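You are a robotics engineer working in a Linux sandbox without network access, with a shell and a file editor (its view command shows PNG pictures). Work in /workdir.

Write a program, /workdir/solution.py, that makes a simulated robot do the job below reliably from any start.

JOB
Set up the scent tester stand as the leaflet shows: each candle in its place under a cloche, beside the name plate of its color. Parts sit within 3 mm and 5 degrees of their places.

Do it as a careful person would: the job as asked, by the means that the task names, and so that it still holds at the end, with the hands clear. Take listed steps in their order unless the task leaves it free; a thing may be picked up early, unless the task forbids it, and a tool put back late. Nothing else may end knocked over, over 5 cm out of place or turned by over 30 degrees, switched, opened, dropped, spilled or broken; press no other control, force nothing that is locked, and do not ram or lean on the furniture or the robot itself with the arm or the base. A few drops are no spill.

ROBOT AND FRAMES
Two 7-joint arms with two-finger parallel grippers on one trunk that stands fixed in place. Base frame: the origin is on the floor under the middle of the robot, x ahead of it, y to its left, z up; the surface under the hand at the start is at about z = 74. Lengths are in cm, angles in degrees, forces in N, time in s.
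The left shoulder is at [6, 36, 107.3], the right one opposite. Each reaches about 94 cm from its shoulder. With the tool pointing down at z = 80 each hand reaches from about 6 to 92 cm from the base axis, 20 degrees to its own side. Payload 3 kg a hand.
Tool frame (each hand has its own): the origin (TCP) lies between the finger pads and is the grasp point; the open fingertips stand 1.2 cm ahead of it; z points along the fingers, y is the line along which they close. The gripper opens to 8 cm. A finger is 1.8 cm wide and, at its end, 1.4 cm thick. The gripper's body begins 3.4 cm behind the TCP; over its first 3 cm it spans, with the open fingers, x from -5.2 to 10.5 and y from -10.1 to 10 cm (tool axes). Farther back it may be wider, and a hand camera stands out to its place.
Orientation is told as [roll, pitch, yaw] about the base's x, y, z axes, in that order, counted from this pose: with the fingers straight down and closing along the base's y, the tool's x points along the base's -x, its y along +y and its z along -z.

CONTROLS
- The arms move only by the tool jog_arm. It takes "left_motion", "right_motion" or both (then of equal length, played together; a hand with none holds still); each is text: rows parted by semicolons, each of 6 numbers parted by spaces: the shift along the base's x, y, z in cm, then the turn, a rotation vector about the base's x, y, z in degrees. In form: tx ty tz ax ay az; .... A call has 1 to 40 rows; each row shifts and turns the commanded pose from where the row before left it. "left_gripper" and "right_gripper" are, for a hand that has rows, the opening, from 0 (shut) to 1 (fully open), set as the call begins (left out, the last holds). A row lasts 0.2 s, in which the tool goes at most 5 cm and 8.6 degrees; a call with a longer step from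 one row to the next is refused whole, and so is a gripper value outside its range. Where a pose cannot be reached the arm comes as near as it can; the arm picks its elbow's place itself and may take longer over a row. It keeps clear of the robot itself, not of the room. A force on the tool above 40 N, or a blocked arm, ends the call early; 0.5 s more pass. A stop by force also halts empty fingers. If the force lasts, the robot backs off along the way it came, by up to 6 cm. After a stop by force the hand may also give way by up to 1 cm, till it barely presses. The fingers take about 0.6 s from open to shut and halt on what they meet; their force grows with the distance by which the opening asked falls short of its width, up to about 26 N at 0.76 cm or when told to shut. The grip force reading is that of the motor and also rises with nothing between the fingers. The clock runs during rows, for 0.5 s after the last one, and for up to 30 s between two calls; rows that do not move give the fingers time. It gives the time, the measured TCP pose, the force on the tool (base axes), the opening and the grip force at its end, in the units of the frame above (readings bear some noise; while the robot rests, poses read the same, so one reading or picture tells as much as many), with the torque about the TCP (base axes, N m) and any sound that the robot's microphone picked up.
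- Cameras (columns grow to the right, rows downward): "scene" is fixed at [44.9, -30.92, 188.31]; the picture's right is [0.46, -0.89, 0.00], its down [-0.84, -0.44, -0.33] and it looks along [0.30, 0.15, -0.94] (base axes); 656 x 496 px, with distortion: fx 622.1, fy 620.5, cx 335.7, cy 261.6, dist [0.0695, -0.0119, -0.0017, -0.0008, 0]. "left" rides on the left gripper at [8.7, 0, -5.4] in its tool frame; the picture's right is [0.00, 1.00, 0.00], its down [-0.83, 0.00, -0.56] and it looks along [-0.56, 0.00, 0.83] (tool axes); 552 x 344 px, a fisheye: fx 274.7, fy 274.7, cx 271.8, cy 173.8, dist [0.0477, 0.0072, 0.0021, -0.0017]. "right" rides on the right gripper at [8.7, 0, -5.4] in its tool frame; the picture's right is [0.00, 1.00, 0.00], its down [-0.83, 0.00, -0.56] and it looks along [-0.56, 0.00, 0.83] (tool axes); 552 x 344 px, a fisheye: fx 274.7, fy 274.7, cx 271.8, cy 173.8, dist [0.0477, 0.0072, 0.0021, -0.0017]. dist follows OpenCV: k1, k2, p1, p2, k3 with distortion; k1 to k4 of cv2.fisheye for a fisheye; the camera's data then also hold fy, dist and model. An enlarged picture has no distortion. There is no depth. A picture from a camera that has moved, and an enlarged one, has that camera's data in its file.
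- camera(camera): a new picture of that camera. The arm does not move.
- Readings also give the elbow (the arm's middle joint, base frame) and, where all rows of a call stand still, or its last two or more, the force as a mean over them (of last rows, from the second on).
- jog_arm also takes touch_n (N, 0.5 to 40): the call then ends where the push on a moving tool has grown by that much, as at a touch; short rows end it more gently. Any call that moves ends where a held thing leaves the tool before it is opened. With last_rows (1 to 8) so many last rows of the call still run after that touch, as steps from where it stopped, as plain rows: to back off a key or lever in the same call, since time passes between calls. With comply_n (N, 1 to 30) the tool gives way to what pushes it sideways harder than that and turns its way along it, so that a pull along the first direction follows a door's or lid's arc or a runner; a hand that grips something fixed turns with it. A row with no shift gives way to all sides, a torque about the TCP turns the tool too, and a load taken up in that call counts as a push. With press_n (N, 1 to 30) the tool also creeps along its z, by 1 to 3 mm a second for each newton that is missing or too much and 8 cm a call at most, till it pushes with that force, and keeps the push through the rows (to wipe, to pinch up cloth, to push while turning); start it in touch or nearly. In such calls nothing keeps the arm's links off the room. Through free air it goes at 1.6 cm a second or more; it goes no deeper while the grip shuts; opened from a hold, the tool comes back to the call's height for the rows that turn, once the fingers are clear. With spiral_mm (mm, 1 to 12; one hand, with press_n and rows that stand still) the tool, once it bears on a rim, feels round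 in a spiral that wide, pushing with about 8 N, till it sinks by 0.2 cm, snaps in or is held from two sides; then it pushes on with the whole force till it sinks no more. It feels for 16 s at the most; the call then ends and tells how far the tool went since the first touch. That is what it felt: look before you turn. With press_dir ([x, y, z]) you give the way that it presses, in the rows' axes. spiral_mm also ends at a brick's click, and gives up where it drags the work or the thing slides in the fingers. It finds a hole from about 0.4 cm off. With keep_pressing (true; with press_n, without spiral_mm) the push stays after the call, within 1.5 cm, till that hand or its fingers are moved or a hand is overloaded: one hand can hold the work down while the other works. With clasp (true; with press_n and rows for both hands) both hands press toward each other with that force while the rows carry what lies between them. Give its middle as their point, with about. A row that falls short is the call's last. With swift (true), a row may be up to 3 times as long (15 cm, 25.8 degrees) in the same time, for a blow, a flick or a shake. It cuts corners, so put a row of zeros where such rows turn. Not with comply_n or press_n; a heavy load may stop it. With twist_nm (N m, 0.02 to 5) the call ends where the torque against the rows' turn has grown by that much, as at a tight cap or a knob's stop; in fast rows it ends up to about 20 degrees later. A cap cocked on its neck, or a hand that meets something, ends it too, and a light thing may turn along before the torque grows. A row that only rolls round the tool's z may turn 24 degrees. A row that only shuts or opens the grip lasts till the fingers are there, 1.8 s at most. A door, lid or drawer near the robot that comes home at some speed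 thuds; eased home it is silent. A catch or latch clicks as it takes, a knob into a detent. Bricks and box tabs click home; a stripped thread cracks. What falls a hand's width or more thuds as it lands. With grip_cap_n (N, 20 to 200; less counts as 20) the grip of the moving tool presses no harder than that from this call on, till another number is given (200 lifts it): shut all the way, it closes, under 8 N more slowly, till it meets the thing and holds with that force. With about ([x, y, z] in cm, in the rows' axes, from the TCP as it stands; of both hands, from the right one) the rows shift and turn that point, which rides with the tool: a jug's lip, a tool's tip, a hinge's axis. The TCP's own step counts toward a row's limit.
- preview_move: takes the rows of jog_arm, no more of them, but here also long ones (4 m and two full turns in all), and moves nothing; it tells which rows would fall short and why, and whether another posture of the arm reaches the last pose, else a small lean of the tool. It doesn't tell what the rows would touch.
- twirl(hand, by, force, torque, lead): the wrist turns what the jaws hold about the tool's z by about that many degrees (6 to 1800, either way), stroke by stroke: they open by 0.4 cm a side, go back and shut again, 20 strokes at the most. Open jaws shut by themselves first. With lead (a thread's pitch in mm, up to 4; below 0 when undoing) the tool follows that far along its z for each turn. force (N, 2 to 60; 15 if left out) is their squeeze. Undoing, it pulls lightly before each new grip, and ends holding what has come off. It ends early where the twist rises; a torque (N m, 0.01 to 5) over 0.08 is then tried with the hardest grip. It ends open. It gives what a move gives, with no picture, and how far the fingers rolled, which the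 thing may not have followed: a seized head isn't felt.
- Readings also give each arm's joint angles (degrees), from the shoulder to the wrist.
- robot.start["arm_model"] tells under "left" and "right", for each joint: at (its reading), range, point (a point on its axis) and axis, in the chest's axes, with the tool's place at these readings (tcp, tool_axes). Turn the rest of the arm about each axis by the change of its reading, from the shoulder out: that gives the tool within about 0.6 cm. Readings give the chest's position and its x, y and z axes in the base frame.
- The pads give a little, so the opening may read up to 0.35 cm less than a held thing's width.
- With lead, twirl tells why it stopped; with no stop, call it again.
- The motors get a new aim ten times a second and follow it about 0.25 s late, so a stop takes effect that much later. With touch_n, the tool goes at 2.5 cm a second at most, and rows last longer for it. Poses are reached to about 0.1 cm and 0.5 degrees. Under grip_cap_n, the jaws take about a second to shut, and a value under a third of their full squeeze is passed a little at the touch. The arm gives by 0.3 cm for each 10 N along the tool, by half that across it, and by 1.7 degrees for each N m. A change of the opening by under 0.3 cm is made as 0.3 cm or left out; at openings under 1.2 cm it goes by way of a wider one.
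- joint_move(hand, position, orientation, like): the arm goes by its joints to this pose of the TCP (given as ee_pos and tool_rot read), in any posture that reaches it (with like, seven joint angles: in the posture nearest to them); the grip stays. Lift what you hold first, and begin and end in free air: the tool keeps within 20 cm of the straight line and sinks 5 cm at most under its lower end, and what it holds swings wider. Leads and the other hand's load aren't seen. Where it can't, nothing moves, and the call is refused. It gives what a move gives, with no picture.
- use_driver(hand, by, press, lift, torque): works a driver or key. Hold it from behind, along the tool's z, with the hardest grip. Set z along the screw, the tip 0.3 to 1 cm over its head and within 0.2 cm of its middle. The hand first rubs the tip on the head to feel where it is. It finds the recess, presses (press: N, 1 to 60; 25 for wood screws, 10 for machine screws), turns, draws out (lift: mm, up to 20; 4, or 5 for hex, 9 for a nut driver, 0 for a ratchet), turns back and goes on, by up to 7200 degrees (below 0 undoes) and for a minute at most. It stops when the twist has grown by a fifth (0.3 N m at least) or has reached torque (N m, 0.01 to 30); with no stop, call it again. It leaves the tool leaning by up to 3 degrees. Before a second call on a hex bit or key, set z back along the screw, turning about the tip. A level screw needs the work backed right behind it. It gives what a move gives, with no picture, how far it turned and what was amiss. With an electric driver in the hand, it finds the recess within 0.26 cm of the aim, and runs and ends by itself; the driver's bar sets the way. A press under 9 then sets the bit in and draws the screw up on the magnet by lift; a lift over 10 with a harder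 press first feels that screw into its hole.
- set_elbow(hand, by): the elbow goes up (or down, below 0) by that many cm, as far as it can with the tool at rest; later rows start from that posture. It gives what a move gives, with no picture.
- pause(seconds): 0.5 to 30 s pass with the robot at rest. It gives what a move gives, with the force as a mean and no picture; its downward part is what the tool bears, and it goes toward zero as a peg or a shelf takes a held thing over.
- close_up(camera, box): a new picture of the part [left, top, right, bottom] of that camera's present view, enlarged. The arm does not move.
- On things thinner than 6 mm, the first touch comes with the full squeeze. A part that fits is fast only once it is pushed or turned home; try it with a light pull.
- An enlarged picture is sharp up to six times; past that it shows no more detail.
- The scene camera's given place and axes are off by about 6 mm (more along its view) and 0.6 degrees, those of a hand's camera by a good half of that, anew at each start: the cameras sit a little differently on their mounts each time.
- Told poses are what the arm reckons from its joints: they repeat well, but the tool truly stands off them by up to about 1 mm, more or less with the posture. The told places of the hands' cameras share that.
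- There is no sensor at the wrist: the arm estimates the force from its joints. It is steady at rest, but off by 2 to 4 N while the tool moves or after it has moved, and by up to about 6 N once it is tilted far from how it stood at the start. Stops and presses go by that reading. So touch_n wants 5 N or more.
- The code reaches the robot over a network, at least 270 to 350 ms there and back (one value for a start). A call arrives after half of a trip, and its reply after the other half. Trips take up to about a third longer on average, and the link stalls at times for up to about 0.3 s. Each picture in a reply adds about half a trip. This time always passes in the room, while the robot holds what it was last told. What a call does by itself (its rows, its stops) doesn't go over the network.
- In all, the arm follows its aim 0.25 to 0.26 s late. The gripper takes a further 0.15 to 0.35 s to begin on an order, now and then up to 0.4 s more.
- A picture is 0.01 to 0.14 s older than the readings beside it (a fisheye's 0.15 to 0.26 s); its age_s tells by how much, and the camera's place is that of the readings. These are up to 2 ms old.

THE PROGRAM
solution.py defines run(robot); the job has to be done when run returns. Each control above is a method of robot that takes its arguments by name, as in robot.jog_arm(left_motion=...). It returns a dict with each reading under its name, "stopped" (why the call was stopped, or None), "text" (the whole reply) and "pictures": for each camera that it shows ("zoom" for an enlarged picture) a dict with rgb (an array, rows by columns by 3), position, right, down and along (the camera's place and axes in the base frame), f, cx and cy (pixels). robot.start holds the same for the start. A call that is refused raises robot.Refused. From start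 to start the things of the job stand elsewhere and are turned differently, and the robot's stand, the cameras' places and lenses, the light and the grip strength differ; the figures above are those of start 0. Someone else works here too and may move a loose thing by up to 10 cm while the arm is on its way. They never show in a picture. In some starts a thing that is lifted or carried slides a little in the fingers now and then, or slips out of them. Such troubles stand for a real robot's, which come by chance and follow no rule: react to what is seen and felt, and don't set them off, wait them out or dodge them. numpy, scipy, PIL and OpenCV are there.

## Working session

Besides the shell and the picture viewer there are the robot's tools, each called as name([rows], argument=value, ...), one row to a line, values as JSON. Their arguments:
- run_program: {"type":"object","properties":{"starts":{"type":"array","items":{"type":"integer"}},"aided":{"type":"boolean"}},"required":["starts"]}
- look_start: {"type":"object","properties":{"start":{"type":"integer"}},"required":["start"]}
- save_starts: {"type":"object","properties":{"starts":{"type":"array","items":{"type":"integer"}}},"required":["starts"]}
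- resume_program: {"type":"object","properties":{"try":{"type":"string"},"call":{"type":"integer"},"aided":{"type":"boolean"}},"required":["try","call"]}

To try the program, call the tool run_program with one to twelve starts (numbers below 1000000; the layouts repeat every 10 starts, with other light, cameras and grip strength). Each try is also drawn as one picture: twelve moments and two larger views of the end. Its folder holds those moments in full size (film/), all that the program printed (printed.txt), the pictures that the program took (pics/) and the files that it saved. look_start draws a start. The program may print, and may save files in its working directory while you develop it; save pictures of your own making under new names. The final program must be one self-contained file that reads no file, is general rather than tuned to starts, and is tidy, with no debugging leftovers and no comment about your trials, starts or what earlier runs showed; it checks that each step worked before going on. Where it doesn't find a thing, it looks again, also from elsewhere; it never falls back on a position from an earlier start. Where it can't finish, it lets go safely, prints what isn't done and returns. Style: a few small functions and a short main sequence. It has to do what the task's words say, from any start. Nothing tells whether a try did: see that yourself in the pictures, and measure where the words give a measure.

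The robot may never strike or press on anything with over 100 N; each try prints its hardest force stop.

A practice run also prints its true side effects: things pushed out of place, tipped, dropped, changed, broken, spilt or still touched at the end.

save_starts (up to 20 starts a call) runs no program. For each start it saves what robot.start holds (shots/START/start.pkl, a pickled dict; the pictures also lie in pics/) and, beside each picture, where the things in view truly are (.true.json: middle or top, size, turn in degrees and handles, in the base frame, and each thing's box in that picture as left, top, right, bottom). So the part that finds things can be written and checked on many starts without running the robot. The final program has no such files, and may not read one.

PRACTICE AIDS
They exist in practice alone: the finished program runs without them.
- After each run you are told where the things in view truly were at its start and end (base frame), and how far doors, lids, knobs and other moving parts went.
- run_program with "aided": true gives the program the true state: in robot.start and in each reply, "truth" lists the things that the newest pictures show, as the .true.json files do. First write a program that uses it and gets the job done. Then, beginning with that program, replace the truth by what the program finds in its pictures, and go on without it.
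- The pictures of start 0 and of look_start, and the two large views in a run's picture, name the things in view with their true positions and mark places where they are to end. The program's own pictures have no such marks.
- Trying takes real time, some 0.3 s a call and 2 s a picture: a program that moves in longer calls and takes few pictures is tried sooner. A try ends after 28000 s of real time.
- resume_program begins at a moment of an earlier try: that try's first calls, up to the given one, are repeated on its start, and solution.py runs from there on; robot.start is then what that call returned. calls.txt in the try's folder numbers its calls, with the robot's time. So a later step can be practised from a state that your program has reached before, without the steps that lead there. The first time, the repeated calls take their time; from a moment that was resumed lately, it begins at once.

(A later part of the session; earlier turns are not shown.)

```bash
cd /workdir && cat src/f_plan.py src/g_job.py
```

```text
# ---------------------------------------------------------------- choosing grips and places

# A hold: the tool's yaw on the part, the width between the pads, their x and y, and the height of the fingertips;
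# what it costs, how far the part is let fall into its seat, and the pitches that the tool may have.
Hold = namedtuple("Hold", "yaw width x y tips cost drop pitches",
                  defaults=(0, 0, (0, 10, -10, 18, -18, 25, -25, 30, 35)))
HOLDS = {
    "side": [Hold(90, 0.9, 0, y, 7, (1.7 - y) / 2) for y in (1.7, 0.3)],
    "tier": [Hold(0, 5.8, x, 0, 0.25, abs(x) / 5) for x in (0, -2, 2, -4, 4)],
    "header": [Hold(yaw, 0.6, 0, 0, tips, tips) for yaw in (0, 180) for tips in (1, 2.4)],
    "plate": [Hold(yaw, width, 0, 0, tips, 1.5 * tips) for yaw, width in ((0, 0.3), (180, 0.3), (90, 4.4))
              for tips in (1.1, 1.8, 2.5)] + [Hold(90, 4.4, 0, 0, 3.45, 7, 0.7)],
    "candle": [Hold(0, 3.8, 0, 0, 0.7), Hold(0, 3.8, 0, 0, 1.2, 1.5)],
    "cloche": [Hold(0, 1.54, 0, 0, 4.9)],
    "cup": [Hold(0, 3.6, 0, 0, 1.2)],
    # The first, slanting hold on a lying plate can bring it to its slot; the others can only turn it.
    "lying plate": [Hold(90, 4.4, 0, 1.95, 0.08, 0, 0.7, [-45, -49])] + [
        Hold(yaw, 4.4 if yaw % 180 else 4, x, y, 0.08, abs(x + y)) for yaw in (0, 90, 180, 270)
        for x, y in ((0, 0), *([(0, -1), (0, 1)] if yaw % 180 else [(-1, 0), (1, 0)]))],
    "lying candle": [Hold(yaw, 3.8, 0, 0, 0.6) for yaw in (90, 270)],
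    "lying cloche": [Hold(yaw, 4.82, 0, -0.5, 1.35, pitches=(0, 18, -18, 32, -35, -57)) for yaw in (90, 270)],
}
PINCH = Hold(0, 0.6, 12.2, 0, 2.1, pitches=[0])  # on the near end of a header that is too far off for upright fingers
Plan = namedtuple("Plan", "cost hand hold gap grip start end")  # start and end are turns of the part, in its own axes


def turns(part):
    """The turns that leave a part looking the same."""
    return [flat(0, 0, 0, yaw) for yaw in range(0, 360, 15 if part.round else 180 if part.kind == "tier" else 360)]


def leans():
    """The header as it will lie between leaning pads, which press it a little to the back wall of its rack."""
    return [pose((0, 0.15, 0)) @ about((0, 0, 3.15), "x", angle) for angle in range(12, 30)]


def tilts(part):
    """A round part on the edge of its foot, from where it falls upright."""
    return [turn @ about((0, part.shape.solids[0, 3], 0), "x", -24) for turn in turns(part)]


def strain(hand, T, gap, solids):
    """What it costs to bring a hand down to a pose and up again; inf if it can't be done."""
    if not reaches(hand, T, 0.1):
        return np.inf
    room = np.inf
    for height in (0, 1.5, 4, 8, 12):
        room = np.minimum(room, solids.room(arm_balls(hand, drawn_in(hand, above(T, height)), gap)))
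        if room.min() < 0.04:
            return np.inf
    return (np.maximum(1 - room, 0) ** 2).sum() + wrist_turn(hand, T) / 300 + (not reaches(hand, T, 0.35))


def easiest(hand, T, options, grip, gap, solids):
    """Of some turns of a part at a pose, the one at which a grip costs least, and that cost."""
    costs = [strain(hand, T @ turn @ grip, gap, solids) + 30 * (1 - turn[2, 2]) for turn in options]
    return options[np.argmin(costs)], min(costs)


def takes(part, start, others):
    """The ways to take a part that stands at a pose among others, the easiest first."""
    far = part.kind == "header" and start[0, 3] > 88
    solids, found = Solids([*others, Part(part.kind, start)]), []
    holds, rest = [PINCH] if far else HOLDS[posture(part.kind, start)], resting(part.kind, start)
    for hand, (hold, pitch) in product(HANDS, [(hold, pitch) for hold in holds for pitch in hold.pitches]):
        height = hold.tips + 1.2 * np.cos(np.radians(pitch)) + 0.9 * abs(np.sin(np.radians(pitch)))
        grip = inv(rest) @ aimed((hold.x, hold.y, height), hold.yaw, pitch)
        gap = max(hold.width + 0.8, 2.5 if far else 2)
        turn, cost = easiest(hand, start, leans() if far else turns(part), grip, gap, solids)
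        if cost < np.inf:
            found.append(Plan(cost + hold.cost + abs(pitch) / 15, hand, hold, gap, grip, turn, None))
    return sorted(found, key=lambda plan: plan.cost)


def plan_move(bench, part, ways, end):
    """Of some ways to take a part, the easiest to bring it to a pose with, or None."""
    best, options = None, tilts(part) if part.round and lies(part.T) and not lies(end) else turns(part)
    for plan in ways:
        if best is None or plan.cost < best.cost:
            T = above(end, plan.hold.drop)
            turn, cost = easiest(plan.hand, T, options, plan.grip, plan.gap, Solids(bench.around(part)))
            if plan.cost + cost < (best.cost if best else np.inf):
                best = plan._replace(cost=plan.cost + cost, end=turn)
    return best


def plan_push(bench, part):
    """The hand, and its first and last pose, that push a fallen part toward where there is more room; or None."""
    others, points, options = Solids(bench.around(part)), part.points(), []
    solids, middle = Solids(bench.around(part) + [part]), np.r_[points[:, :2].mean(0), points[:, 2].min()]
    for angle, length in product(yaw_of(part.T) + np.arange(0, 360, 30), (5, 10)):
        way = rot("z", angle)[:, 0]
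        swept = points + np.linspace(0.5 * way, length * way, 10)[:, None] + 0.5 * UP
        if others.distance(swept).min() < 0.1 or swept[..., 0].min() < 58:
            continue
        gain = min(Solids(bench.around(part)[1:]).distance(middle + length * way + 5 * UP)[0], 12) - swept[-1, 0, 0] / 4
        for hand, turn, pitch in product(HANDS, range(0, 360, 90), (0, 15, -15, 30, -30)):
            T = aimed(middle - (((middle - points) @ way).max() + 2) * way, angle + turn, pitch)
            T = above(T, 1.2 * np.cos(np.radians(pitch)) + 0.9 * abs(np.sin(np.radians(pitch))))
            if T[:3, 2] @ way < 0.1 and strain(hand, above(T, 0.3), 0, solids) < np.inf:
                end = shifted(T, (length + 1) * way)
                cost = sum(strain(hand, above(P, 0.3), 0, others) for P in blend(T, end, (0, 0.5, 1)))
                options.append((cost + abs(pitch) / 30 - gain, hand, T, end))
    return min((option for option in options if option[0] < np.inf), key=lambda option: option[0], default=[None])[1:]


def free_places(bench, part, rest, keep_off=()):
    """Poses on the table with room all round for a part that rests in some way, the nearest first."""
    middle, solids = bench.stand[0].T[1, 3], Solids([*bench.around(part)[1:], *keep_off])
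    places, yaws = [], [0] if part.round and not lies(rest) else [0, 180, -90]
    for x, y, yaw in product(range(59, 80, 3), np.arange(-58, 56, 2) + middle, yaws):
        T = flat(x, y, bench.table, yaw) @ rest
        points = part.points(T)[::3]
        room = solids.distance(points).min()
        if room > 2 and points[:, 0].min() > 56 and np.abs(points[:, 1] - middle).max() < 62:
            places.append((norm(T[:2, 3] - part.T[:2, 3]) - 10 * min(room, 6), T))
    return [T for _, T in sorted(places, key=lambda place: place[0])][::4]


# ---------------------------------------------------------------- handling

ENTRY = {  # how far a part goes down once it has met its seat
    "side": 1.1, "tier": 1.4, "header": 3.1, "plate": 0.8, "candle": 0.6, "cloche": 2.5, "cup": 1.0}
PUSH = {"side": 12, "tier": 12, "header": 12}  # force that ends a descent, if not the gentle one
GENTLE = 8


def near(part, goal, beside, off=0.3):
    """Whether all of a part's foot is no more than so far beside, and so far above or below, where it belongs."""
    foot = part.shape.pieces[part.shape.pieces[:, 0, 2] == 0, 0]
    miss = apply(part.T, foot) - apply(goal, foot)
    return norm(miss[:, :2]).max() < beside and np.abs(miss[:, 2]).max() < off


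def holds(bench, plan, slack=0.4):
    """Whether the fingers squeeze something that is as wide as the plan says, or a little wider."""
    width = plan.hold.width
    return bench.squeezes(plan.hand) and max(width - 0.5, width / 3) < bench.gap(plan.hand) < width + slack


def check_held(bench, part, plan, supports=()):
    """Finds where the part now sits in the fingers."""
    pivot = 2 if plan.hold is PINCH else 1 if supports and not part.round else 0.15  # else it is hard to see
    spread = (CLAMPED if plan.hold.width < 1 else HELD) * [1, 1, 1, 1, pivot, 1]
    if not holds(bench, plan):
        raise Trouble(f"the {part.name} is not in the fingers")
    bench.measure(part, plan.hand, supports, spread, bench.tool(plan.hand))


def ease_out(bench, header, hand):
    """Raises the pinched header's far end, then its near end. It rights itself in the pads as it leaves the rack."""
    slant = np.arccos(-bench.tool(hand)[2, 2]) - np.radians(3)
    for _ in range(4):  # the gap is narrower than this while the header leans on the rack's rim, where it would jam
        if bench.gap(hand) < 0.57 / np.cos(slant) + 1.55 * np.tan(slant):
            bench.follow(hand, [shifted(bench.tool(hand), 0.12 * header.T[:3, 1])])
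    tool, corner = bench.tool(hand), (13.5, 0, 1.1)
    poses = [header.T @ about(corner, "y", angle) @ inv(header.T) @ tool for angle in np.linspace(0, 9, 6)[1:]]
    for back, up in [(0, 0.4)] * 2 + [(0.15, 0.2)] * 4 + [(0.4, 0.8)] * 3:
        poses.append(shifted(poses[-1], header.T[:3, :3] @ [0, -back, up]))
    bench.follow(hand, poses)


def confirm(bench, part, view):
    """Makes sure that a part and its neighbours still stand where they did."""
    before = part.T
    if bench.refit(part, [view]) < SEEN or not near(part, before, 1):
        bench.put(part, before)
        raise Trouble(f"the {part.name} is not where it was")
    bench.review([view], part)
    if bench.lost:
        raise Trouble(f"the {bench.lost[0].name} is not where it was")


def pick(bench, part, plan, goal):
    """Looks at a part that is bound for a pose, takes it and lifts it."""
    hand = plan.hand
    confirm(bench, part, bench.visit(hand, above(part.T @ plan.start @ plan.grip, 12), gap=plan.gap,
                                     grip_cap_n=30 if part.kind in ("side", "tier") else 20))
    T, part.route = part.T @ plan.start @ plan.grip, [part.T, goal @ plan.end]
    touch = {} if plan.hold is PINCH else {"touch_n": GENTLE}
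    there = (bench.glide(hand, above(T, 3.5), pace=1.5)
             and bench.glide(hand, above(T, -0.2 if lies(part.T) else 0), pace=0.4, **touch))
    if not there and norm(between(bench.tool(hand), T)[:3]) > 0.4:
        raise Trouble(f"the fingers met something at the {part.name}")
    bench.shut(hand)
    if not holds(bench, plan, slack=plan.gap):
        raise Trouble(f"the fingers missed the {part.name}")
    if plan.hold is PINCH:
        ease_out(bench, part, hand)
    bench.glide(hand, above(bench.tool(hand), 4), pace=0.7)
    part.T = bench.tool(hand) @ inv(plan.grip)
    bench.load = (part, plan, part.route[plan.hold is PINCH])
    check_held(bench, part, plan)


def carry(bench, part, hand, goal, far=False, **options):
    """Moves a hand so that its part comes to a pose."""
    grip = inv(part.T) @ bench.tool(hand)
    try:
        if far:
            bench.travel(hand, drawn_in(hand, goal @ grip), part)
        else:
            bench.glide(hand, goal @ grip, **options)
    finally:
        part.T = bench.tool(hand) @ inv(grip)


def release(bench, plan):
    bench.set_gap(plan.hand, plan.gap)
    bench.load, tool = None, bench.tool(plan.hand)
    clear = above(tool, 3) if tool[2, 2] < -0.6 else tool @ pose(-4 * UP)
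    bench.glide(plan.hand, clear, above(clear, 7), pace=1)


def set_down(bench, part, plan, place):
    """Stands the held part at a place; one that is held by its end comes down on its other end first."""
    hand, goal = plan.hand, place @ about((13.5, 0, 0), "y", -3 * (plan.hold is PINCH))
    carry(bench, part, hand, above(goal, 5), far=True)
    check_held(bench, part, plan)
    carry(bench, part, hand, above(goal, 1.5), pace=1)
    carry(bench, part, hand, above(goal, -0.6), pace=0.15, touch_n=GENTLE)
    release(bench, plan)
    part.T = place


def roomiest(bench, part, plan, seat):
    """The turn at which the fingers, as they really hold a round part, have most room at its seat."""
    off_centre = between(plan.grip, inv(part.T) @ bench.tool(plan.hand))[:3] * [1, 1, 0]
    options = [plan.end @ flat(0, 0, 0, yaw) for yaw in (0, -3, 3, -6, 6, -9, 9)]
    return easiest(plan.hand, seat, options, shifted(plan.grip, off_centre), plan.gap, Solids(bench.around(part)))[0]


def lower(bench, part, plan, seat, supports):
    """Lines the held part up just over its seat by both cameras, and lowers it. Tells whether it is home."""
    hand, entry, drop = plan.hand, ENTRY[part.kind], plan.hold.drop
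    located = not (part.clear or drop)  # by its seat, once it is down

    def goal(height=0.0):
        return above(seat() @ plan.end, height)

    def home():
        return near(part, goal(drop), 0.45 if located else 0.2, min(0.3 + entry / 10, 0.45))

    for _ in range(3):
        carry(bench, part, hand, goal(entry + 0.5), pace=0.5, touch_n=GENTLE)
        check_held(bench, part, plan, supports)
        if near(part, goal(entry + 0.5), 0.2, 0.35):
            break
    carry(bench, part, hand, goal(entry + 0.3), pace=0.2)
    carry(bench, part, hand, goal(drop or -0.3), pace=0.2, touch_n=PUSH.get(part.kind, GENTLE))
    check_held(bench, part, plan, supports)
    if located and not home() and near(part, goal(), 0.45, entry + 0.15):  # it bears on its seat's rim
        bench.follow(hand, [bench.tool(hand)] * 2, press_n=10, spiral_mm=3.5, press_dir=[0, 0, -1])
        check_held(bench, part, plan, supports)
    return home()


def insert(bench, part, plan, seat, supports):
    """Brings the held part over its seat while the other hand watches, and lets go once it is home."""
    hand, entry, goal = plan.hand, ENTRY[part.kind], seat() @ plan.end
    carry(bench, part, hand, above(goal, entry + 2.5), far=True)
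    tool = goal @ inv(part.T) @ bench.tool(hand)
    tools = [tool, bench.tool(hand), above(tool, 10)]
    bench.travel(OTHER[hand], bench.viewpoint(OTHER[hand], part, above(goal, entry / 2), tools), gap=8)
    for _ in range(4):
        check_held(bench, part, plan, supports)
        if part.round:
            plan = plan._replace(end=roomiest(bench, part, plan, seat()))
        if lower(bench, part, plan, seat, supports):
            break
        carry(bench, part, hand, above(part.T, entry + 0.5), pace=0.5)
    else:
        bench.lost.append(bench.stand[0])
        raise Trouble(f"the {part.name} does not go home")
    release(bench, plan)
    part.T = seat()
    bench.measure(part, hand, supports, LOOSE if part.clear else PLACED)
    if not near(part, seat(), 0.25 if part.clear else 0.3):
        raise Trouble(f"the {part.name} does not sit right")


def let_go(bench):
    """Stands what a hand still holds at a safe place, and takes both hands out of the way."""
    if bench.load and holds(bench, bench.load[1]):
        part, plan, place = bench.load
        carry(bench, part, plan.hand, above(part.T, 4), pace=1)
        bench.go_home(OTHER[plan.hand])
        try:
            set_down(bench, part, plan, place)
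        except Trouble:
            bench.glide(plan.hand, above(bench.tool(plan.hand), -6), pace=0.3, touch_n=GENTLE)
    bench.load = None
    for hand in HANDS:
        if bench.gap(hand) < 7.5 and bench.squeezes(hand):
            bench.set_gap(hand, bench.gap(hand) + 0.8)
    for hand in sorted(HANDS, key=lambda hand: -bench.tool(hand)[2, 3]):
        bench.go_home(hand)


def persist(bench, part, step):
    """Repeats a step till it says that it is done; after trouble the part is looked for anew."""
    for _ in range(7):
        try:
            if bench.lost:
                let_go(bench)
            for other in list(dict.fromkeys(bench.lost)):
                bench.find_again(other)
            bench.lost = []
            if step():
                return
        except Trouble as trouble:
            print(f"Trying again: {trouble}.")
            bench.lost.append(part)
    raise Stuck(f"the {part.name} could not be moved")


def push(bench, part, hand, start, end):
    """Pushes a fallen part along what it lies on, with shut fingers."""
    confirm(bench, part, bench.visit(hand, above(start, 12), gap=0))
    bench.glide(hand, above(start, 3), pace=1.5)
    bench.glide(hand, above(start, -0.1), pace=0.2, touch_n=GENTLE)
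    bench.glide(hand, shifted(bench.tool(hand), between(start, end)[:3] + 0.1 * UP), pace=0.4, touch_n=15)
    part.T = shifted(part.T, between(start, bench.tool(hand))[:3] * [0.9, 0.9, 0])
    bench.glide(hand, above(bench.tool(hand), 6), pace=1)


def ways_to_take(bench, part):
    """The ways to take a part; loose things that leave the hand no room are moved first, or a fallen part itself."""
    if not takes(part, part.T, bench.around(part)):
        loose = [other for other in bench.parts if other.round and other is not part and other not in bench.stand]
        for plan in takes(part, part.T, bench.around(part, *loose))[:1]:
            T = part.T @ plan.start @ plan.grip
            hands = [bench.part(plan.hand, above(T, height)) for height in (0, -4, -8)]
            for other in loose:
                if strain(plan.hand, T, plan.gap, Solids([other])) == np.inf:
                    put_aside(bench, other, keep_off=hands)
    return takes(part, part.T, bench.around(part))


def put_aside(bench, part, places=(), keep_off=(), then=None):
    """Moves a part to one of some places or to a free one; if asked, to one from where it can go on to a pose."""
    def step():
        ways = ways_to_take(bench, part)
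        for place in [*places, *free_places(bench, part, resting(part.kind, part.T), keep_off)]:
            plan = plan_move(bench, part, ways, place)
            if plan and (then is None or plan_move(bench, part, takes(part, place, bench.around(part)), then)):
                pick(bench, part, plan, place)
                set_down(bench, part, plan, place @ plan.end)
                if lies(part.route[0]):
                    bench.lost.append(part)  # it settles as it is let go
                return True
        shove = lies(part.T) and plan_push(bench, part)
        if shove:
            push(bench, part, *shove)
        raise Trouble(f"there was no room to take the {part.name}")
    persist(bench, part, step)


def install(bench, part, seat, supports):
    """Puts a part in its seat, which is a function of the supports as they stand."""
    def step():
        if not part.round and any(near(part, seat() @ turn, 0.3) for turn in turns(part)):
            return True
        if part.round and lies(part.T):
            places = free_places(bench, part, np.eye(4))[:5]
            return put_aside(bench, part, places, then=places[0])
        plan = plan_move(bench, part, ways_to_take(bench, part), seat())
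        if plan is None:
            return put_aside(bench, part, then=seat())
        pick(bench, part, plan, seat())
        insert(bench, part, plan, seat, supports)
        return True
    persist(bench, part, step)
    bench.stand.append(part)
    return part


def slide_base(bench, base):
    """Clears the way and draws the base, by its round well, square to the robot and near enough for both arms."""
    def sweep(y):
        near, square = flat(66.8, y, bench.table, yaw_of(base.T)), flat(66.8, y, bench.table, -90)
        return [moved(A, between(A, B) * share) for A, B in ((base.T, near), (near, square))
                for share in np.linspace(0, 1, int(norm(between(A, B)) / 0.8) + 2)[1:]]

    def in_way(poses):
        swept = Solids([Part("base", T) for T in poses])
        return [p for p in bench.around(base)[1:] if swept.distance(p.points()).min() < (1 if p.round else 0.4)]

    def step():
        poses = min((sweep(base.T[1, 3] + dy) for dy in (0, -1, 1, -2, 2, -3)),
                    key=lambda poses: sum(1 if p.round else 99 for p in in_way(poses)))
        for part in in_way(poses):
            put_aside(bench, part, keep_off=[Part("base", T) for T in [base.T, *poses[::4], poses[-1]]])
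        solids, passed = Solids(bench.around(base)), (base.T, poses[len(poses) // 2], poses[-1])
        hooks = [(hand, aimed(WELL + [0, 0, 1.8], yaw)) for hand in HANDS for yaw in range(0, 360, 30)]
        hand, hook = min(hooks, key=lambda h: sum(strain(h[0], T @ h[1], 1, solids) for T in passed))
        confirm(bench, base, bench.visit(hand, above(base.T @ hook, 15), gap=0, grip_cap_n=200))
        T = base.T @ hook
        if not (bench.glide(hand, above(T, 3)) and bench.glide(hand, T, pace=0.2, touch_n=GENTLE)):
            raise Trouble("the fingers missed the base's well")
        bench.set_gap(hand, 2)
        bench.follow(hand, [T @ hook for T in sweep(poses[-1][1, 3])])
        base.T = bench.tool(hand) @ inv(hook)
        base.T = flat(*base.T[:2, 3], bench.table, yaw_of(base.T))
        bench.set_gap(hand, 0)
        bench.glide(hand, above(bench.tool(hand), 4), pace=1)
        if bench.refit(base, [bench.visit(hand, viewing(base.T[:3, 3], 0, 0, 30), gap=8)], reach=2) < SEEN:
            raise Trouble("the base did not follow")
        return near(base, poses[-1], 1)
    persist(bench, base, step)


# ---------------------------------------------------------------- the job


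def on(support, place):
    return lambda: support.T @ pose(place)


def across(sides, place):
    """A seat that spans the same place on the left and on the right side."""
    def seat():
        left, right = (apply(side.T, place) for side in sides)
        return flat(*(left + right) / 2, np.degrees(np.arctan2(*(right - left)[1::-1])))
    return seat


def bring_forward(bench, base):
    """Moves the loose things that would be hard to get at once the frame stands."""
    frame = [Part("side", base.T @ pose(GROOVE * [x, 1, 1])) for x in (-1, 1)]
    frame.append(Part("header", base.T @ pose(GROOVE * [0, 1, 1] + NOTCH)))

    def handy(part, T):
        return any(plan.cost < 3 for plan in takes(part, T, frame + bench.around(part)[:1]))

    for part in [part for part in bench.parts if part.round and not handy(part, part.T)]:
        places = (T for T in free_places(bench, part, np.eye(4)) if T[0, 3] < 72 and handy(part, T))
        put_aside(bench, part, list(islice(places, 3)))


def assemble(bench):
    bench.survey()
    base, header = bench.stand[0], bench.kit("header")[0]
    slide_base(bench, base)
    put_aside(bench, header, [base.T @ pose(LEDGE)])  # once the sides stand, the arm can't get at the header's rack
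    bring_forward(bench, base)
    sides = [install(bench, side, on(base, GROOVE * [x, 1, 1]), [base])
             for x, side in zip((-1, 1), sorted(bench.kit("side"), key=lambda part: -part.T[1, 3]))]
    low, high = (install(bench, tier, across(sides, step), [base, *sides])
                 for tier, step in zip(bench.kit("tier"), STEPS))
    install(bench, header, across(sides, NOTCH), [high, *sides])
    places = {"green": (low, 1), "purple": (low, -1), "pink": (high, 1), "yellow": (high, -1)}
    for kind, place in (("plate", SLOT), ("candle", DISH)):
        for colour, (tier, x) in places.items():
            install(bench, bench.kit(kind, colour)[0], on(tier, place * [x, 1, 1]), [base, tier])
    for tier, x in places.values():
        cloche = min(bench.kit("cloche"), key=lambda part: norm(part.T[:3, 3] - base.T[:3, 3]))
        install(bench, cloche, on(tier, (DISH[0] * x, 0, 1.2)), [base, tier])
    install(bench, bench.kit("cup")[0], on(base, WELL), [base, low])


def run(robot):
    bench = Bench(robot)
    try:
        assemble(bench)
        print("The stand is set up.")
    except (Trouble, Stuck, robot.Refused) as trouble:
        left = [part.name for part in bench.parts if part not in bench.stand and "rack" not in part.kind]
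        print(f"The stand is not finished, as {trouble}. Not in place: {', '.join(left) or 'all parts'}.")
    with suppress(Trouble, robot.Refused):
        let_go(bench)
```

```bash
cd /workdir; cat build.py devlog.py ed.py fv.py st.py mk.sh
```

```text
"""build.py [final] | [stop=N] [resume=RUNDIR:STEP]  (STEP = number of steps done)"""
import sys,glob,pickle,base64
a=dict(x.split('=') for x in sys.argv[1:] if '=' in x)
s=''.join(open(f).read() for f in sorted(glob.glob('/workdir/src/*.py')))
if 'final' not in sys.argv:
    s+=open('/workdir/devlog.py').read()+f"_STOP={a.get('stop',999)}\n"
    if 'resume' in a:
        r,k=a['resume'].split(':'); d=glob.glob(f'/workdir/runs/{r}*')[0]; ck=pickle.load(open(d+'/dev.pkl','rb'))['ck'][:int(k)]
        s+=f"_RESUME=_pk.loads(_b64.b64decode({base64.b64encode(pickle.dumps(ck))!r}))\n"; print(d,'call',ck[-1]['n'])
    else: s+="_RESUME=None\n"
    if 'extra' in a: s+=open(a['extra']).read()
open('/workdir/solution.py','w').write(s); compile(s,'s','exec')


# ======================= DEV ONLY
import pickle as _pk, time as _tm, base64 as _b64, traceback as _tb
np.set_printoptions(precision=2, suppress=True, linewidth=200)
_print = print; _LOG = open('log.txt', 'w', buffering=1)
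def print(*a):
    _print(*a, file=_LOG)
    if _D.loud and not str(a[0]).startswith((' ', 'add', 'plan', '===', 'table', 'checkp')): _print(*a)
class _D: all = False; loud = True; n = 0; truth = []; ck = []; fits = []; depth = 0; step = 0; bench = None
def _tp(T): return np.r_[T[:3, 3], Rotation.from_matrix(T[:3, :3]).as_euler('xyz', degrees=True)]
class _Robot:
    def __init__(s, r):
        s.r = r; s.start = r.start; s.Refused = r.Refused
        if _RESUME:
            _D.n = _RESUME[-1]['n']; a, b = s.camera(camera='left'), s.camera(camera='right')
            s.start = {**r.start, **b, 'pictures': {**a['pictures'], **b['pictures']}}
    def __getattr__(s, k):
        def f(**a):
            out = getattr(s.r, k)(**a); _D.n += 1
            for p in out.get('pictures', {}).values(): p['call'] = _D.n
            if out.get('truth'): _D.truth = out['truth']
            if k == 'jog_arm' and _D.verbose:
                h = 'left' if 'left_motion' in a else 'right'
                if a.get('touch_n') or a.get(h + '_gripper') == 0 or _D.all: print(f'    #{_D.n} jog {h[0]}', out[h + '_ee_pos'], 'F', out[h + '_contact_force'], 'gap', out[h + '_finger_gap'], out[h + '_gripper_force'])
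            if out.get('stopped'):
                h = 'left' if 'left_motion' in a else 'right'
                print(f'   #{_D.n} STOP', str(out['stopped'])[:90], out[h + '_ee_pos'], out[h + '_contact_force'])
            snd = [l for l in out.get('text', '').split('\n') if 'sound' in l.lower() or 'heard' in l.lower()]
            if snd: print(f'   #{_D.n} SOUND', snd)
            return out
        return f
def _vs_truth(part):
    things = _D.truth['things'] if isinstance(_D.truth, dict) else _D.truth
    key = {'side': 'stepped', 'header': 'header'}.get(part.kind, part.kind)
    ts = [t for t in things if key in t['name'] and (not part.colour or part.colour in t['name'])]
    if not ts: return ''
    c = apply(part.T, [0, 0, ts[0]['size'][2] / 2]); t = min(ts, key=lambda t: norm(c - t['centre']))
    if norm(c - t['centre']) > 15: return ''
    return f" dT={c - t['centre']} dyaw={0 if part.round else (yaw_of(part.T) - t['yaw'] + 90) % 180 - 90:.1f} tilt={t['tilt']}"
def _lite(p): return (p.kind, p.colour, p.T.copy(), p.shape.solids if p.kind == 'hand' else None)
_fit = fit
def fit(freedoms, parts, views, others=(), reach=1.0):
    rec = dict(n=_D.n, parts=[_lite(p) for p in parts], others=[_lite(p) for p in others], reach=reach,
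               views=[(v.hand, {k: x for k, x in v.lens.items() if k != 'rgb'}, v.T.copy(), [_lite(p) for p in v.screens]) for v in views],
               freedoms=[([('p', parts.index(t)) if t in parts else ('v', views.index(t)) for t in f[0] if t in parts or t in views], *[np.array(x) for x in f[1:]]) for f in freedoms])
    out = _fit(freedoms, parts, views, others, reach)
    rec.update(after=[p.T.copy() for p in parts], vafter=[v.T.copy() for v in views], share=[out[p] for p in parts]); _D.fits.append(rec)
    return out
def _wrap(owner, name, after=None, before=None):
    f = getattr(owner, name) if owner else globals()[name]
    def g(*a, **k):
        c = before(*a, **k) if before else None
        r = f(*a, **k)
        if after: after(r, c, *a, **k)
        return r
    setattr(owner, name, g) if owner else globals().__setitem__(name, g)
def _log_measure(r, T0, b, part, hand, *a, **k):
    print(f'  #{_D.n} f{len(_D.fits) - 1} measure {part.name} at {_tp(part.T)} moved {between(T0, part.T)} sh', ' '.join(f'{v:.2f}' for v in r.values()), f'gap {b.gap(hand)}' + _vs_truth(part))
def _log_refit(r, T0, b, part, views, *a, **k):
    if len(views) < 3: print(f'  #{_D.n} f{len(_D.fits) - 1} refit {part.name} at {_tp(part.T)} moved {between(T0, part.T)[[0, 1, 5]]} sh {r:.2f}' + _vs_truth(part))
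    else: _D.last = getattr(_D, 'last', []) + [round(float(r), 2)]
def _log_add(r, c, b, part, views):
    print(f'add {part.name} {_tp(part.T)} {_D.last} nv={len(views)}' + _vs_truth(part)); _D.last = []
def _log_plan(r, t0, b, part, ways, end, *a, **k):
    start = part.T
    if r: print(f'plan {part.name} ->{end[:3, 3]}', r and f'{r.hand} cost {r.cost:.2f} {tuple(round(float(x), 2) for x in r.hold[:7])} tool0 {bearing(start @ r.start @ r.grip)} tool1 {bearing(end @ r.end @ r.grip)}', f'{_tm.process_time() - t0:.1f}s')
def _log_error(r, c, part, goal, *a):
    if _D.verbose: print(f'      err {r} {between(goal, part.T)}')
_D.verbose = True
def _log_follow(r, c, b, hand, poses, *a, **k):
    if not r and not b.readings['stopped']: print(f'   #{_D.n} MISS {hand} {between(b.tool(hand), poses[-1])} to {bearing(poses[-1])} q {b.readings[hand + "_joint angles"]}', repr(b.readings.get('text', ''))[:300])
_wrap(Arms, 'follow', _log_follow)
_wrap(Bench, 'measure', _log_measure, lambda b, part, *a, **k: part.T.copy())
_wrap(Bench, 'refit', _log_refit, lambda b, part, *a, **k: part.T.copy())
_wrap(Bench, 'add', _log_add)
_wrap(Bench, 'find_again', lambda r, c, b, part: (print(f'  #{_D.n} FOUND {part.name} {_tp(part.T)} {getattr(_D, "last", 0)}' + _vs_truth(part)), setattr(_D, 'last', [])))
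_wrap(Bench, 'calibrate', lambda r, c, b, *a: print('table', round(b.table, 2), [_tp(m) for m in b.mount.values()]))
_wrap(None, 'plan_move', _log_plan, lambda *a, **k: _tm.process_time())
_wrap(None, 'near', _log_error)
_wrap(Bench, 'travel', lambda r, c, b, hand, T, *a, **k: print(f'     #{_D.n} q {hand[0]} {np.round(b.readings[hand + "_joint angles"])} at {bearing(T).round()}') if _D.verbose else None)
_wrap(Bench, 'low_way', lambda r, t0, b, hand, T, load: print(f'   way {load.name} foot z', np.round([P[2, 3] - b.tool(hand)[2, 3] + load.T[2, 3] - b.table for P in r[1][::3] + [T]]).astype(int), f'{_tm.process_time() - t0:.1f}s'), lambda *a: _tm.process_time())
_wrap(Bench, 'unwind', lambda r, c, b, hand: print(f'  #{_D.n} UNWIND {hand} {c} -> {b.readings[hand + "_joint angles"]}'), lambda b, hand: b.readings[hand + "_joint angles"])
_wrap(Bench, 'viewpoint', lambda r, c, b, hand, part, place, *a: print(f'  view {part.name} {hand} eye {(apply(r, CAMERA) - place[:3, 3]).round()} {bearing(r).round()}'))
_wrap(None, 'ease_out', lambda *a: setattr(_D, 'all', False), lambda *a: setattr(_D, 'all', True))
_wrap(None, 'plan_push', lambda r, c, b, part: print('plan push', r and (r[0], bearing(r[1]), r[2][:3, 3])))
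def _save():
    _pk.dump(dict(ck=_D.ck, fits=_D.fits), open('dev.pkl', 'wb'))
def _state(b): return dict(parts=[_lite(p)[:3] for p in b.parts], stand=[b.parts.index(p) for p in b.stand], mount=dict(b.mount), table=b.table, n=_D.n)
def _top(owner, name):
    f = getattr(owner, name) if owner else globals()[name]
    def g(b, *a, **k):
        if _D.depth: return f(b, *a, **k)
        i = _D.step; _D.step += 1
        if _RESUME and i < len(_RESUME):
            if i == 0:
                s = _RESUME[-1]; b.parts = [Part(kd, T, c) for kd, c, T in s['parts']]; b.stand = [b.parts[0]]; b.mount = s['mount']; b.table = s['table']
            b.stand[:] = [b.parts[j] for j in _RESUME[i]['stand']]; _D.ck.append(_RESUME[i])
            return b.stand[-1]
        if i >= _STOP: raise SystemExit
        _D.depth += 1
        print(f'=== step {i} {name} {a[0].name if a else ""} call {_D.n} t={b.readings["t"]:.0f} cpu={_tm.process_time():.0f}')
        try: r = f(b, *a, **k)
        finally: _D.depth -= 1
        _D.ck.append(_state(b))
        return r
    setattr(owner, name, g) if owner else globals().__setitem__(name, g)
for _o, _n in ((Bench, 'survey'), (None, 'slide_base'), (None, 'put_aside'), (None, 'install')): _top(_o, _n)
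def _judge(robot):
    t = robot.camera(camera='scene').get('truth')
    if not t: return
    t = t['things'] if isinstance(t, dict) else t
    b = [x for x in t if 'base' in x['name']][0]; B = flat(*b['centre'][:2], b['centre'][2] - .8, b['yaw']); out = []
    if abs((b['yaw'] + 90 + 180) % 360 - 180) > 90: B = B @ flat(0, 0, 0, 180)
    G = {'stepped': [(s * 12, 2.2, 9.5) for s in (-1, 1)], 'tier': [(0, -2.8, 5.1), (0, 3.92, 9.9)], 'header': [(0, 8.8, 17.7)], 'cup': [(0, -8.6, 2.1)]}
    P = {'green': (1, -2.8, 4.5), 'purple': (-1, -2.8, 4.5), 'pink': (1, 3.92, 9.3), 'yellow': (-1, 3.92, 9.3)}
    G['cloche'] = [(8.3 * x, y, z + 1.2 + 3.25) for x, y, z in P.values()]
    for c, (x, y, z) in P.items(): G[c + ' name'] = [(2.8 * x, y, z + 2.4)]; G[c + ' tester'] = [(8.3 * x, y, z + 1.8)]
    for x in t:
        for k, g in G.items():
            if k in x['name']:
                e = apply(inv(B), x['centre']) - np.array(g); e = e[norm(e).argmin()]; out.append((round(float(norm(e)), 2), k, x['tilt']))
    print('END worst', sorted(out)[::-1][:3], len(out), 'tilt', max(o[2] for o in out))
_run = run
def run(robot):
    try: _run(_Robot(robot)); _judge(robot)
    except SystemExit: pass
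    except Exception: print(_tb.format_exc()[-700:])
    finally: _save(); print('checkpoints', [c['n'] for c in _D.ck], f'cpu={_tm.process_time():.0f}')
def sub(f,a,b,n=1):
    s=open('/workdir/src/'+f).read(); assert s.count(a)==n,(f,a,s.count(a)); open('/workdir/src/'+f,'w').write(s.replace(a,b))
def span(f,a,z,b):
    """replace from the start of a up to (not including) z"""
    s=open('/workdir/src/'+f).read(); assert s.count(a)==1,(f,a,s.count(a)); i=s.index(a); j=s.index(z,i+1) if z else len(s); open('/workdir/src/'+f,'w').write(s[:i]+b+s[j:])
"""fv.py RUN fitindex... : draws fits (after); library: loadfit(run,i)"""
from dv import *
def rundir(r): return sorted(glob.glob(f'/workdir/runs/{r}*'))[0]
_C={}
def dev(r):
    if r not in _C: _C[r]=pickle.load(open(rundir(r)+'/dev.pkl','rb'))
    return _C[r]
def unl(p): return Part(p[0],p[2].copy(),p[1],Shape(p[3]) if p[3] is not None else None)
def picfile(r,call):
    calls=[int(l.split()[0]) for l in open(rundir(r)+'/calls.txt') if l.split()[0].isdigit() and l.split()[-1] in ('camera','close_up')]
    fs=sorted(glob.glob(rundir(r)+'/pics/*.png'),key=lambda f:int(f.split('/')[-1].split('_')[0]))
    return fs[calls.index(call)-len(calls)]
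def loadfit(r,i,after=True):
    f=dev(r)['fits'][i]; V=[]
    for k,(h,lens,T,scr) in enumerate(f['views']):
        fn=picfile(r,lens['call'])
        v=View(h,dict(lens,rgb=cv2.imread(fn)[:,:,::-1].copy()),screens=[unl(p) for p in scr]); v.T=(f['vafter'][k] if after else T).copy(); V.append(v)
    P=[unl(p) for p in f['parts']]
    if after:
        for p,T in zip(P,f['after']): p.T=T.copy()
    fr=[([P[j] if t=='p' else V[j] for t,j in x[0]],*x[1:]) for x in f['freedoms']]
    return fr,P,V,[unl(p) for p in f['others']],f['reach']
def crop(v,P,O,size=520,margin=25,gain=1.4):
    px=v.project(P[0].points()); H,W=v.image.shape[:2]
    lo=np.clip(px.min(0)-margin,0,[W-40,H-40]).astype(int); hi=np.clip(px.max(0)+margin,lo+40,[W,H]).astype(int)
    k=max(1,int(size*1.0/max(hi-lo)+.5)); im=draw(v,P,O,k,gain,[*lo,*hi]); s=size/max(im.shape[:2])
    im=cv2.resize(im,None,fx=s,fy=s,interpolation=cv2.INTER_AREA); out=np.zeros((size,size,3),np.uint8); out[:im.shape[0],:im.shape[1]]=im[:size,:size]; return out
if __name__=='__main__':
    ims=[]
    for i in sys.argv[2:]:
        fr,P,V,O,_=loadfit(sys.argv[1],int(i))
        ims+=[crop(v,P,O) for v in V]
    vt.sheet(ims,min(len(ims),3 if len(ims)!=4 else 2),'/workdir/tmp/a.png')
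"""library: state(run,k) -> bench with the parts of checkpoint k; why(b,part,T)"""
from fv import *
def state(r,k=-1):
    s=dev(r)['ck'][k]; b=Bench(type('R',(),{'start':pickle.load(open('/workdir/shots/0/start.pkl','rb'))}))
    b.parts=[Part(kd,T.copy(),c) for kd,c,T in s['parts']]; b.stand=[b.parts[j] for j in s['stand']]; b.table=s['table']; return b
def why(b,part,T,hands=HANDS,holds=None,pitches=(0,10,-10,18,-18,25,-25,30,35),without=()):
    others=b.around(part,*without)+[Part(part.kind,T)]; S=Solids(others); own=[p for p in others for _ in p.shape.solids]
    for hand,hold,pitch in product(hands,holds or HOLDS[part.kind],pitches):
        height = hold.tips + 1.2 * np.cos(np.radians(pitch)) + 0.9 * abs(np.sin(np.radians(pitch)))
        grip, gap = aimed((hold.x, hold.y, height), hold.yaw, pitch), max(hold.width + 0.8, 2); res=[]
        for turn in turns(part):
            P0=T@turn@grip
            if not reaches(hand,P0,.1): continue
            w=[]
            for i,P in enumerate([above(P0,d) for d in (0,1.5,4,8,12)]):
                B=arm_balls(hand,drawn_in(hand,P),gap); D=S.distances(B[:,:3])-B[:,3]; k,j=np.unravel_index(D.argmin(),D.shape)
                w.append((round(float(D.min()),2),own[k].name,i,apply(inv(P),B[j,:3]).round(1).tolist(),round(float(bearing(P0)[5]))))
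            res.append(min(w))
        if res: print(hand,hold.yaw,hold.tips,pitch,sorted(res)[::-1][:2])
export OMP_NUM_THREADS=1 OPENBLAS_NUM_THREADS=1
printf '%s\n' "$@" | xargs -P2 -I{} sh -c 'timeout 280 python /workdir/mock.py {} > /tmp/mock{}.out 2>&1'
for n in "$@"; do echo "--- $n: $(grep -v checkpoints /tmp/mock$n.out | tail -3) $(grep -o 'cpu=.*' /tmp/mock$n.out)"; done
```

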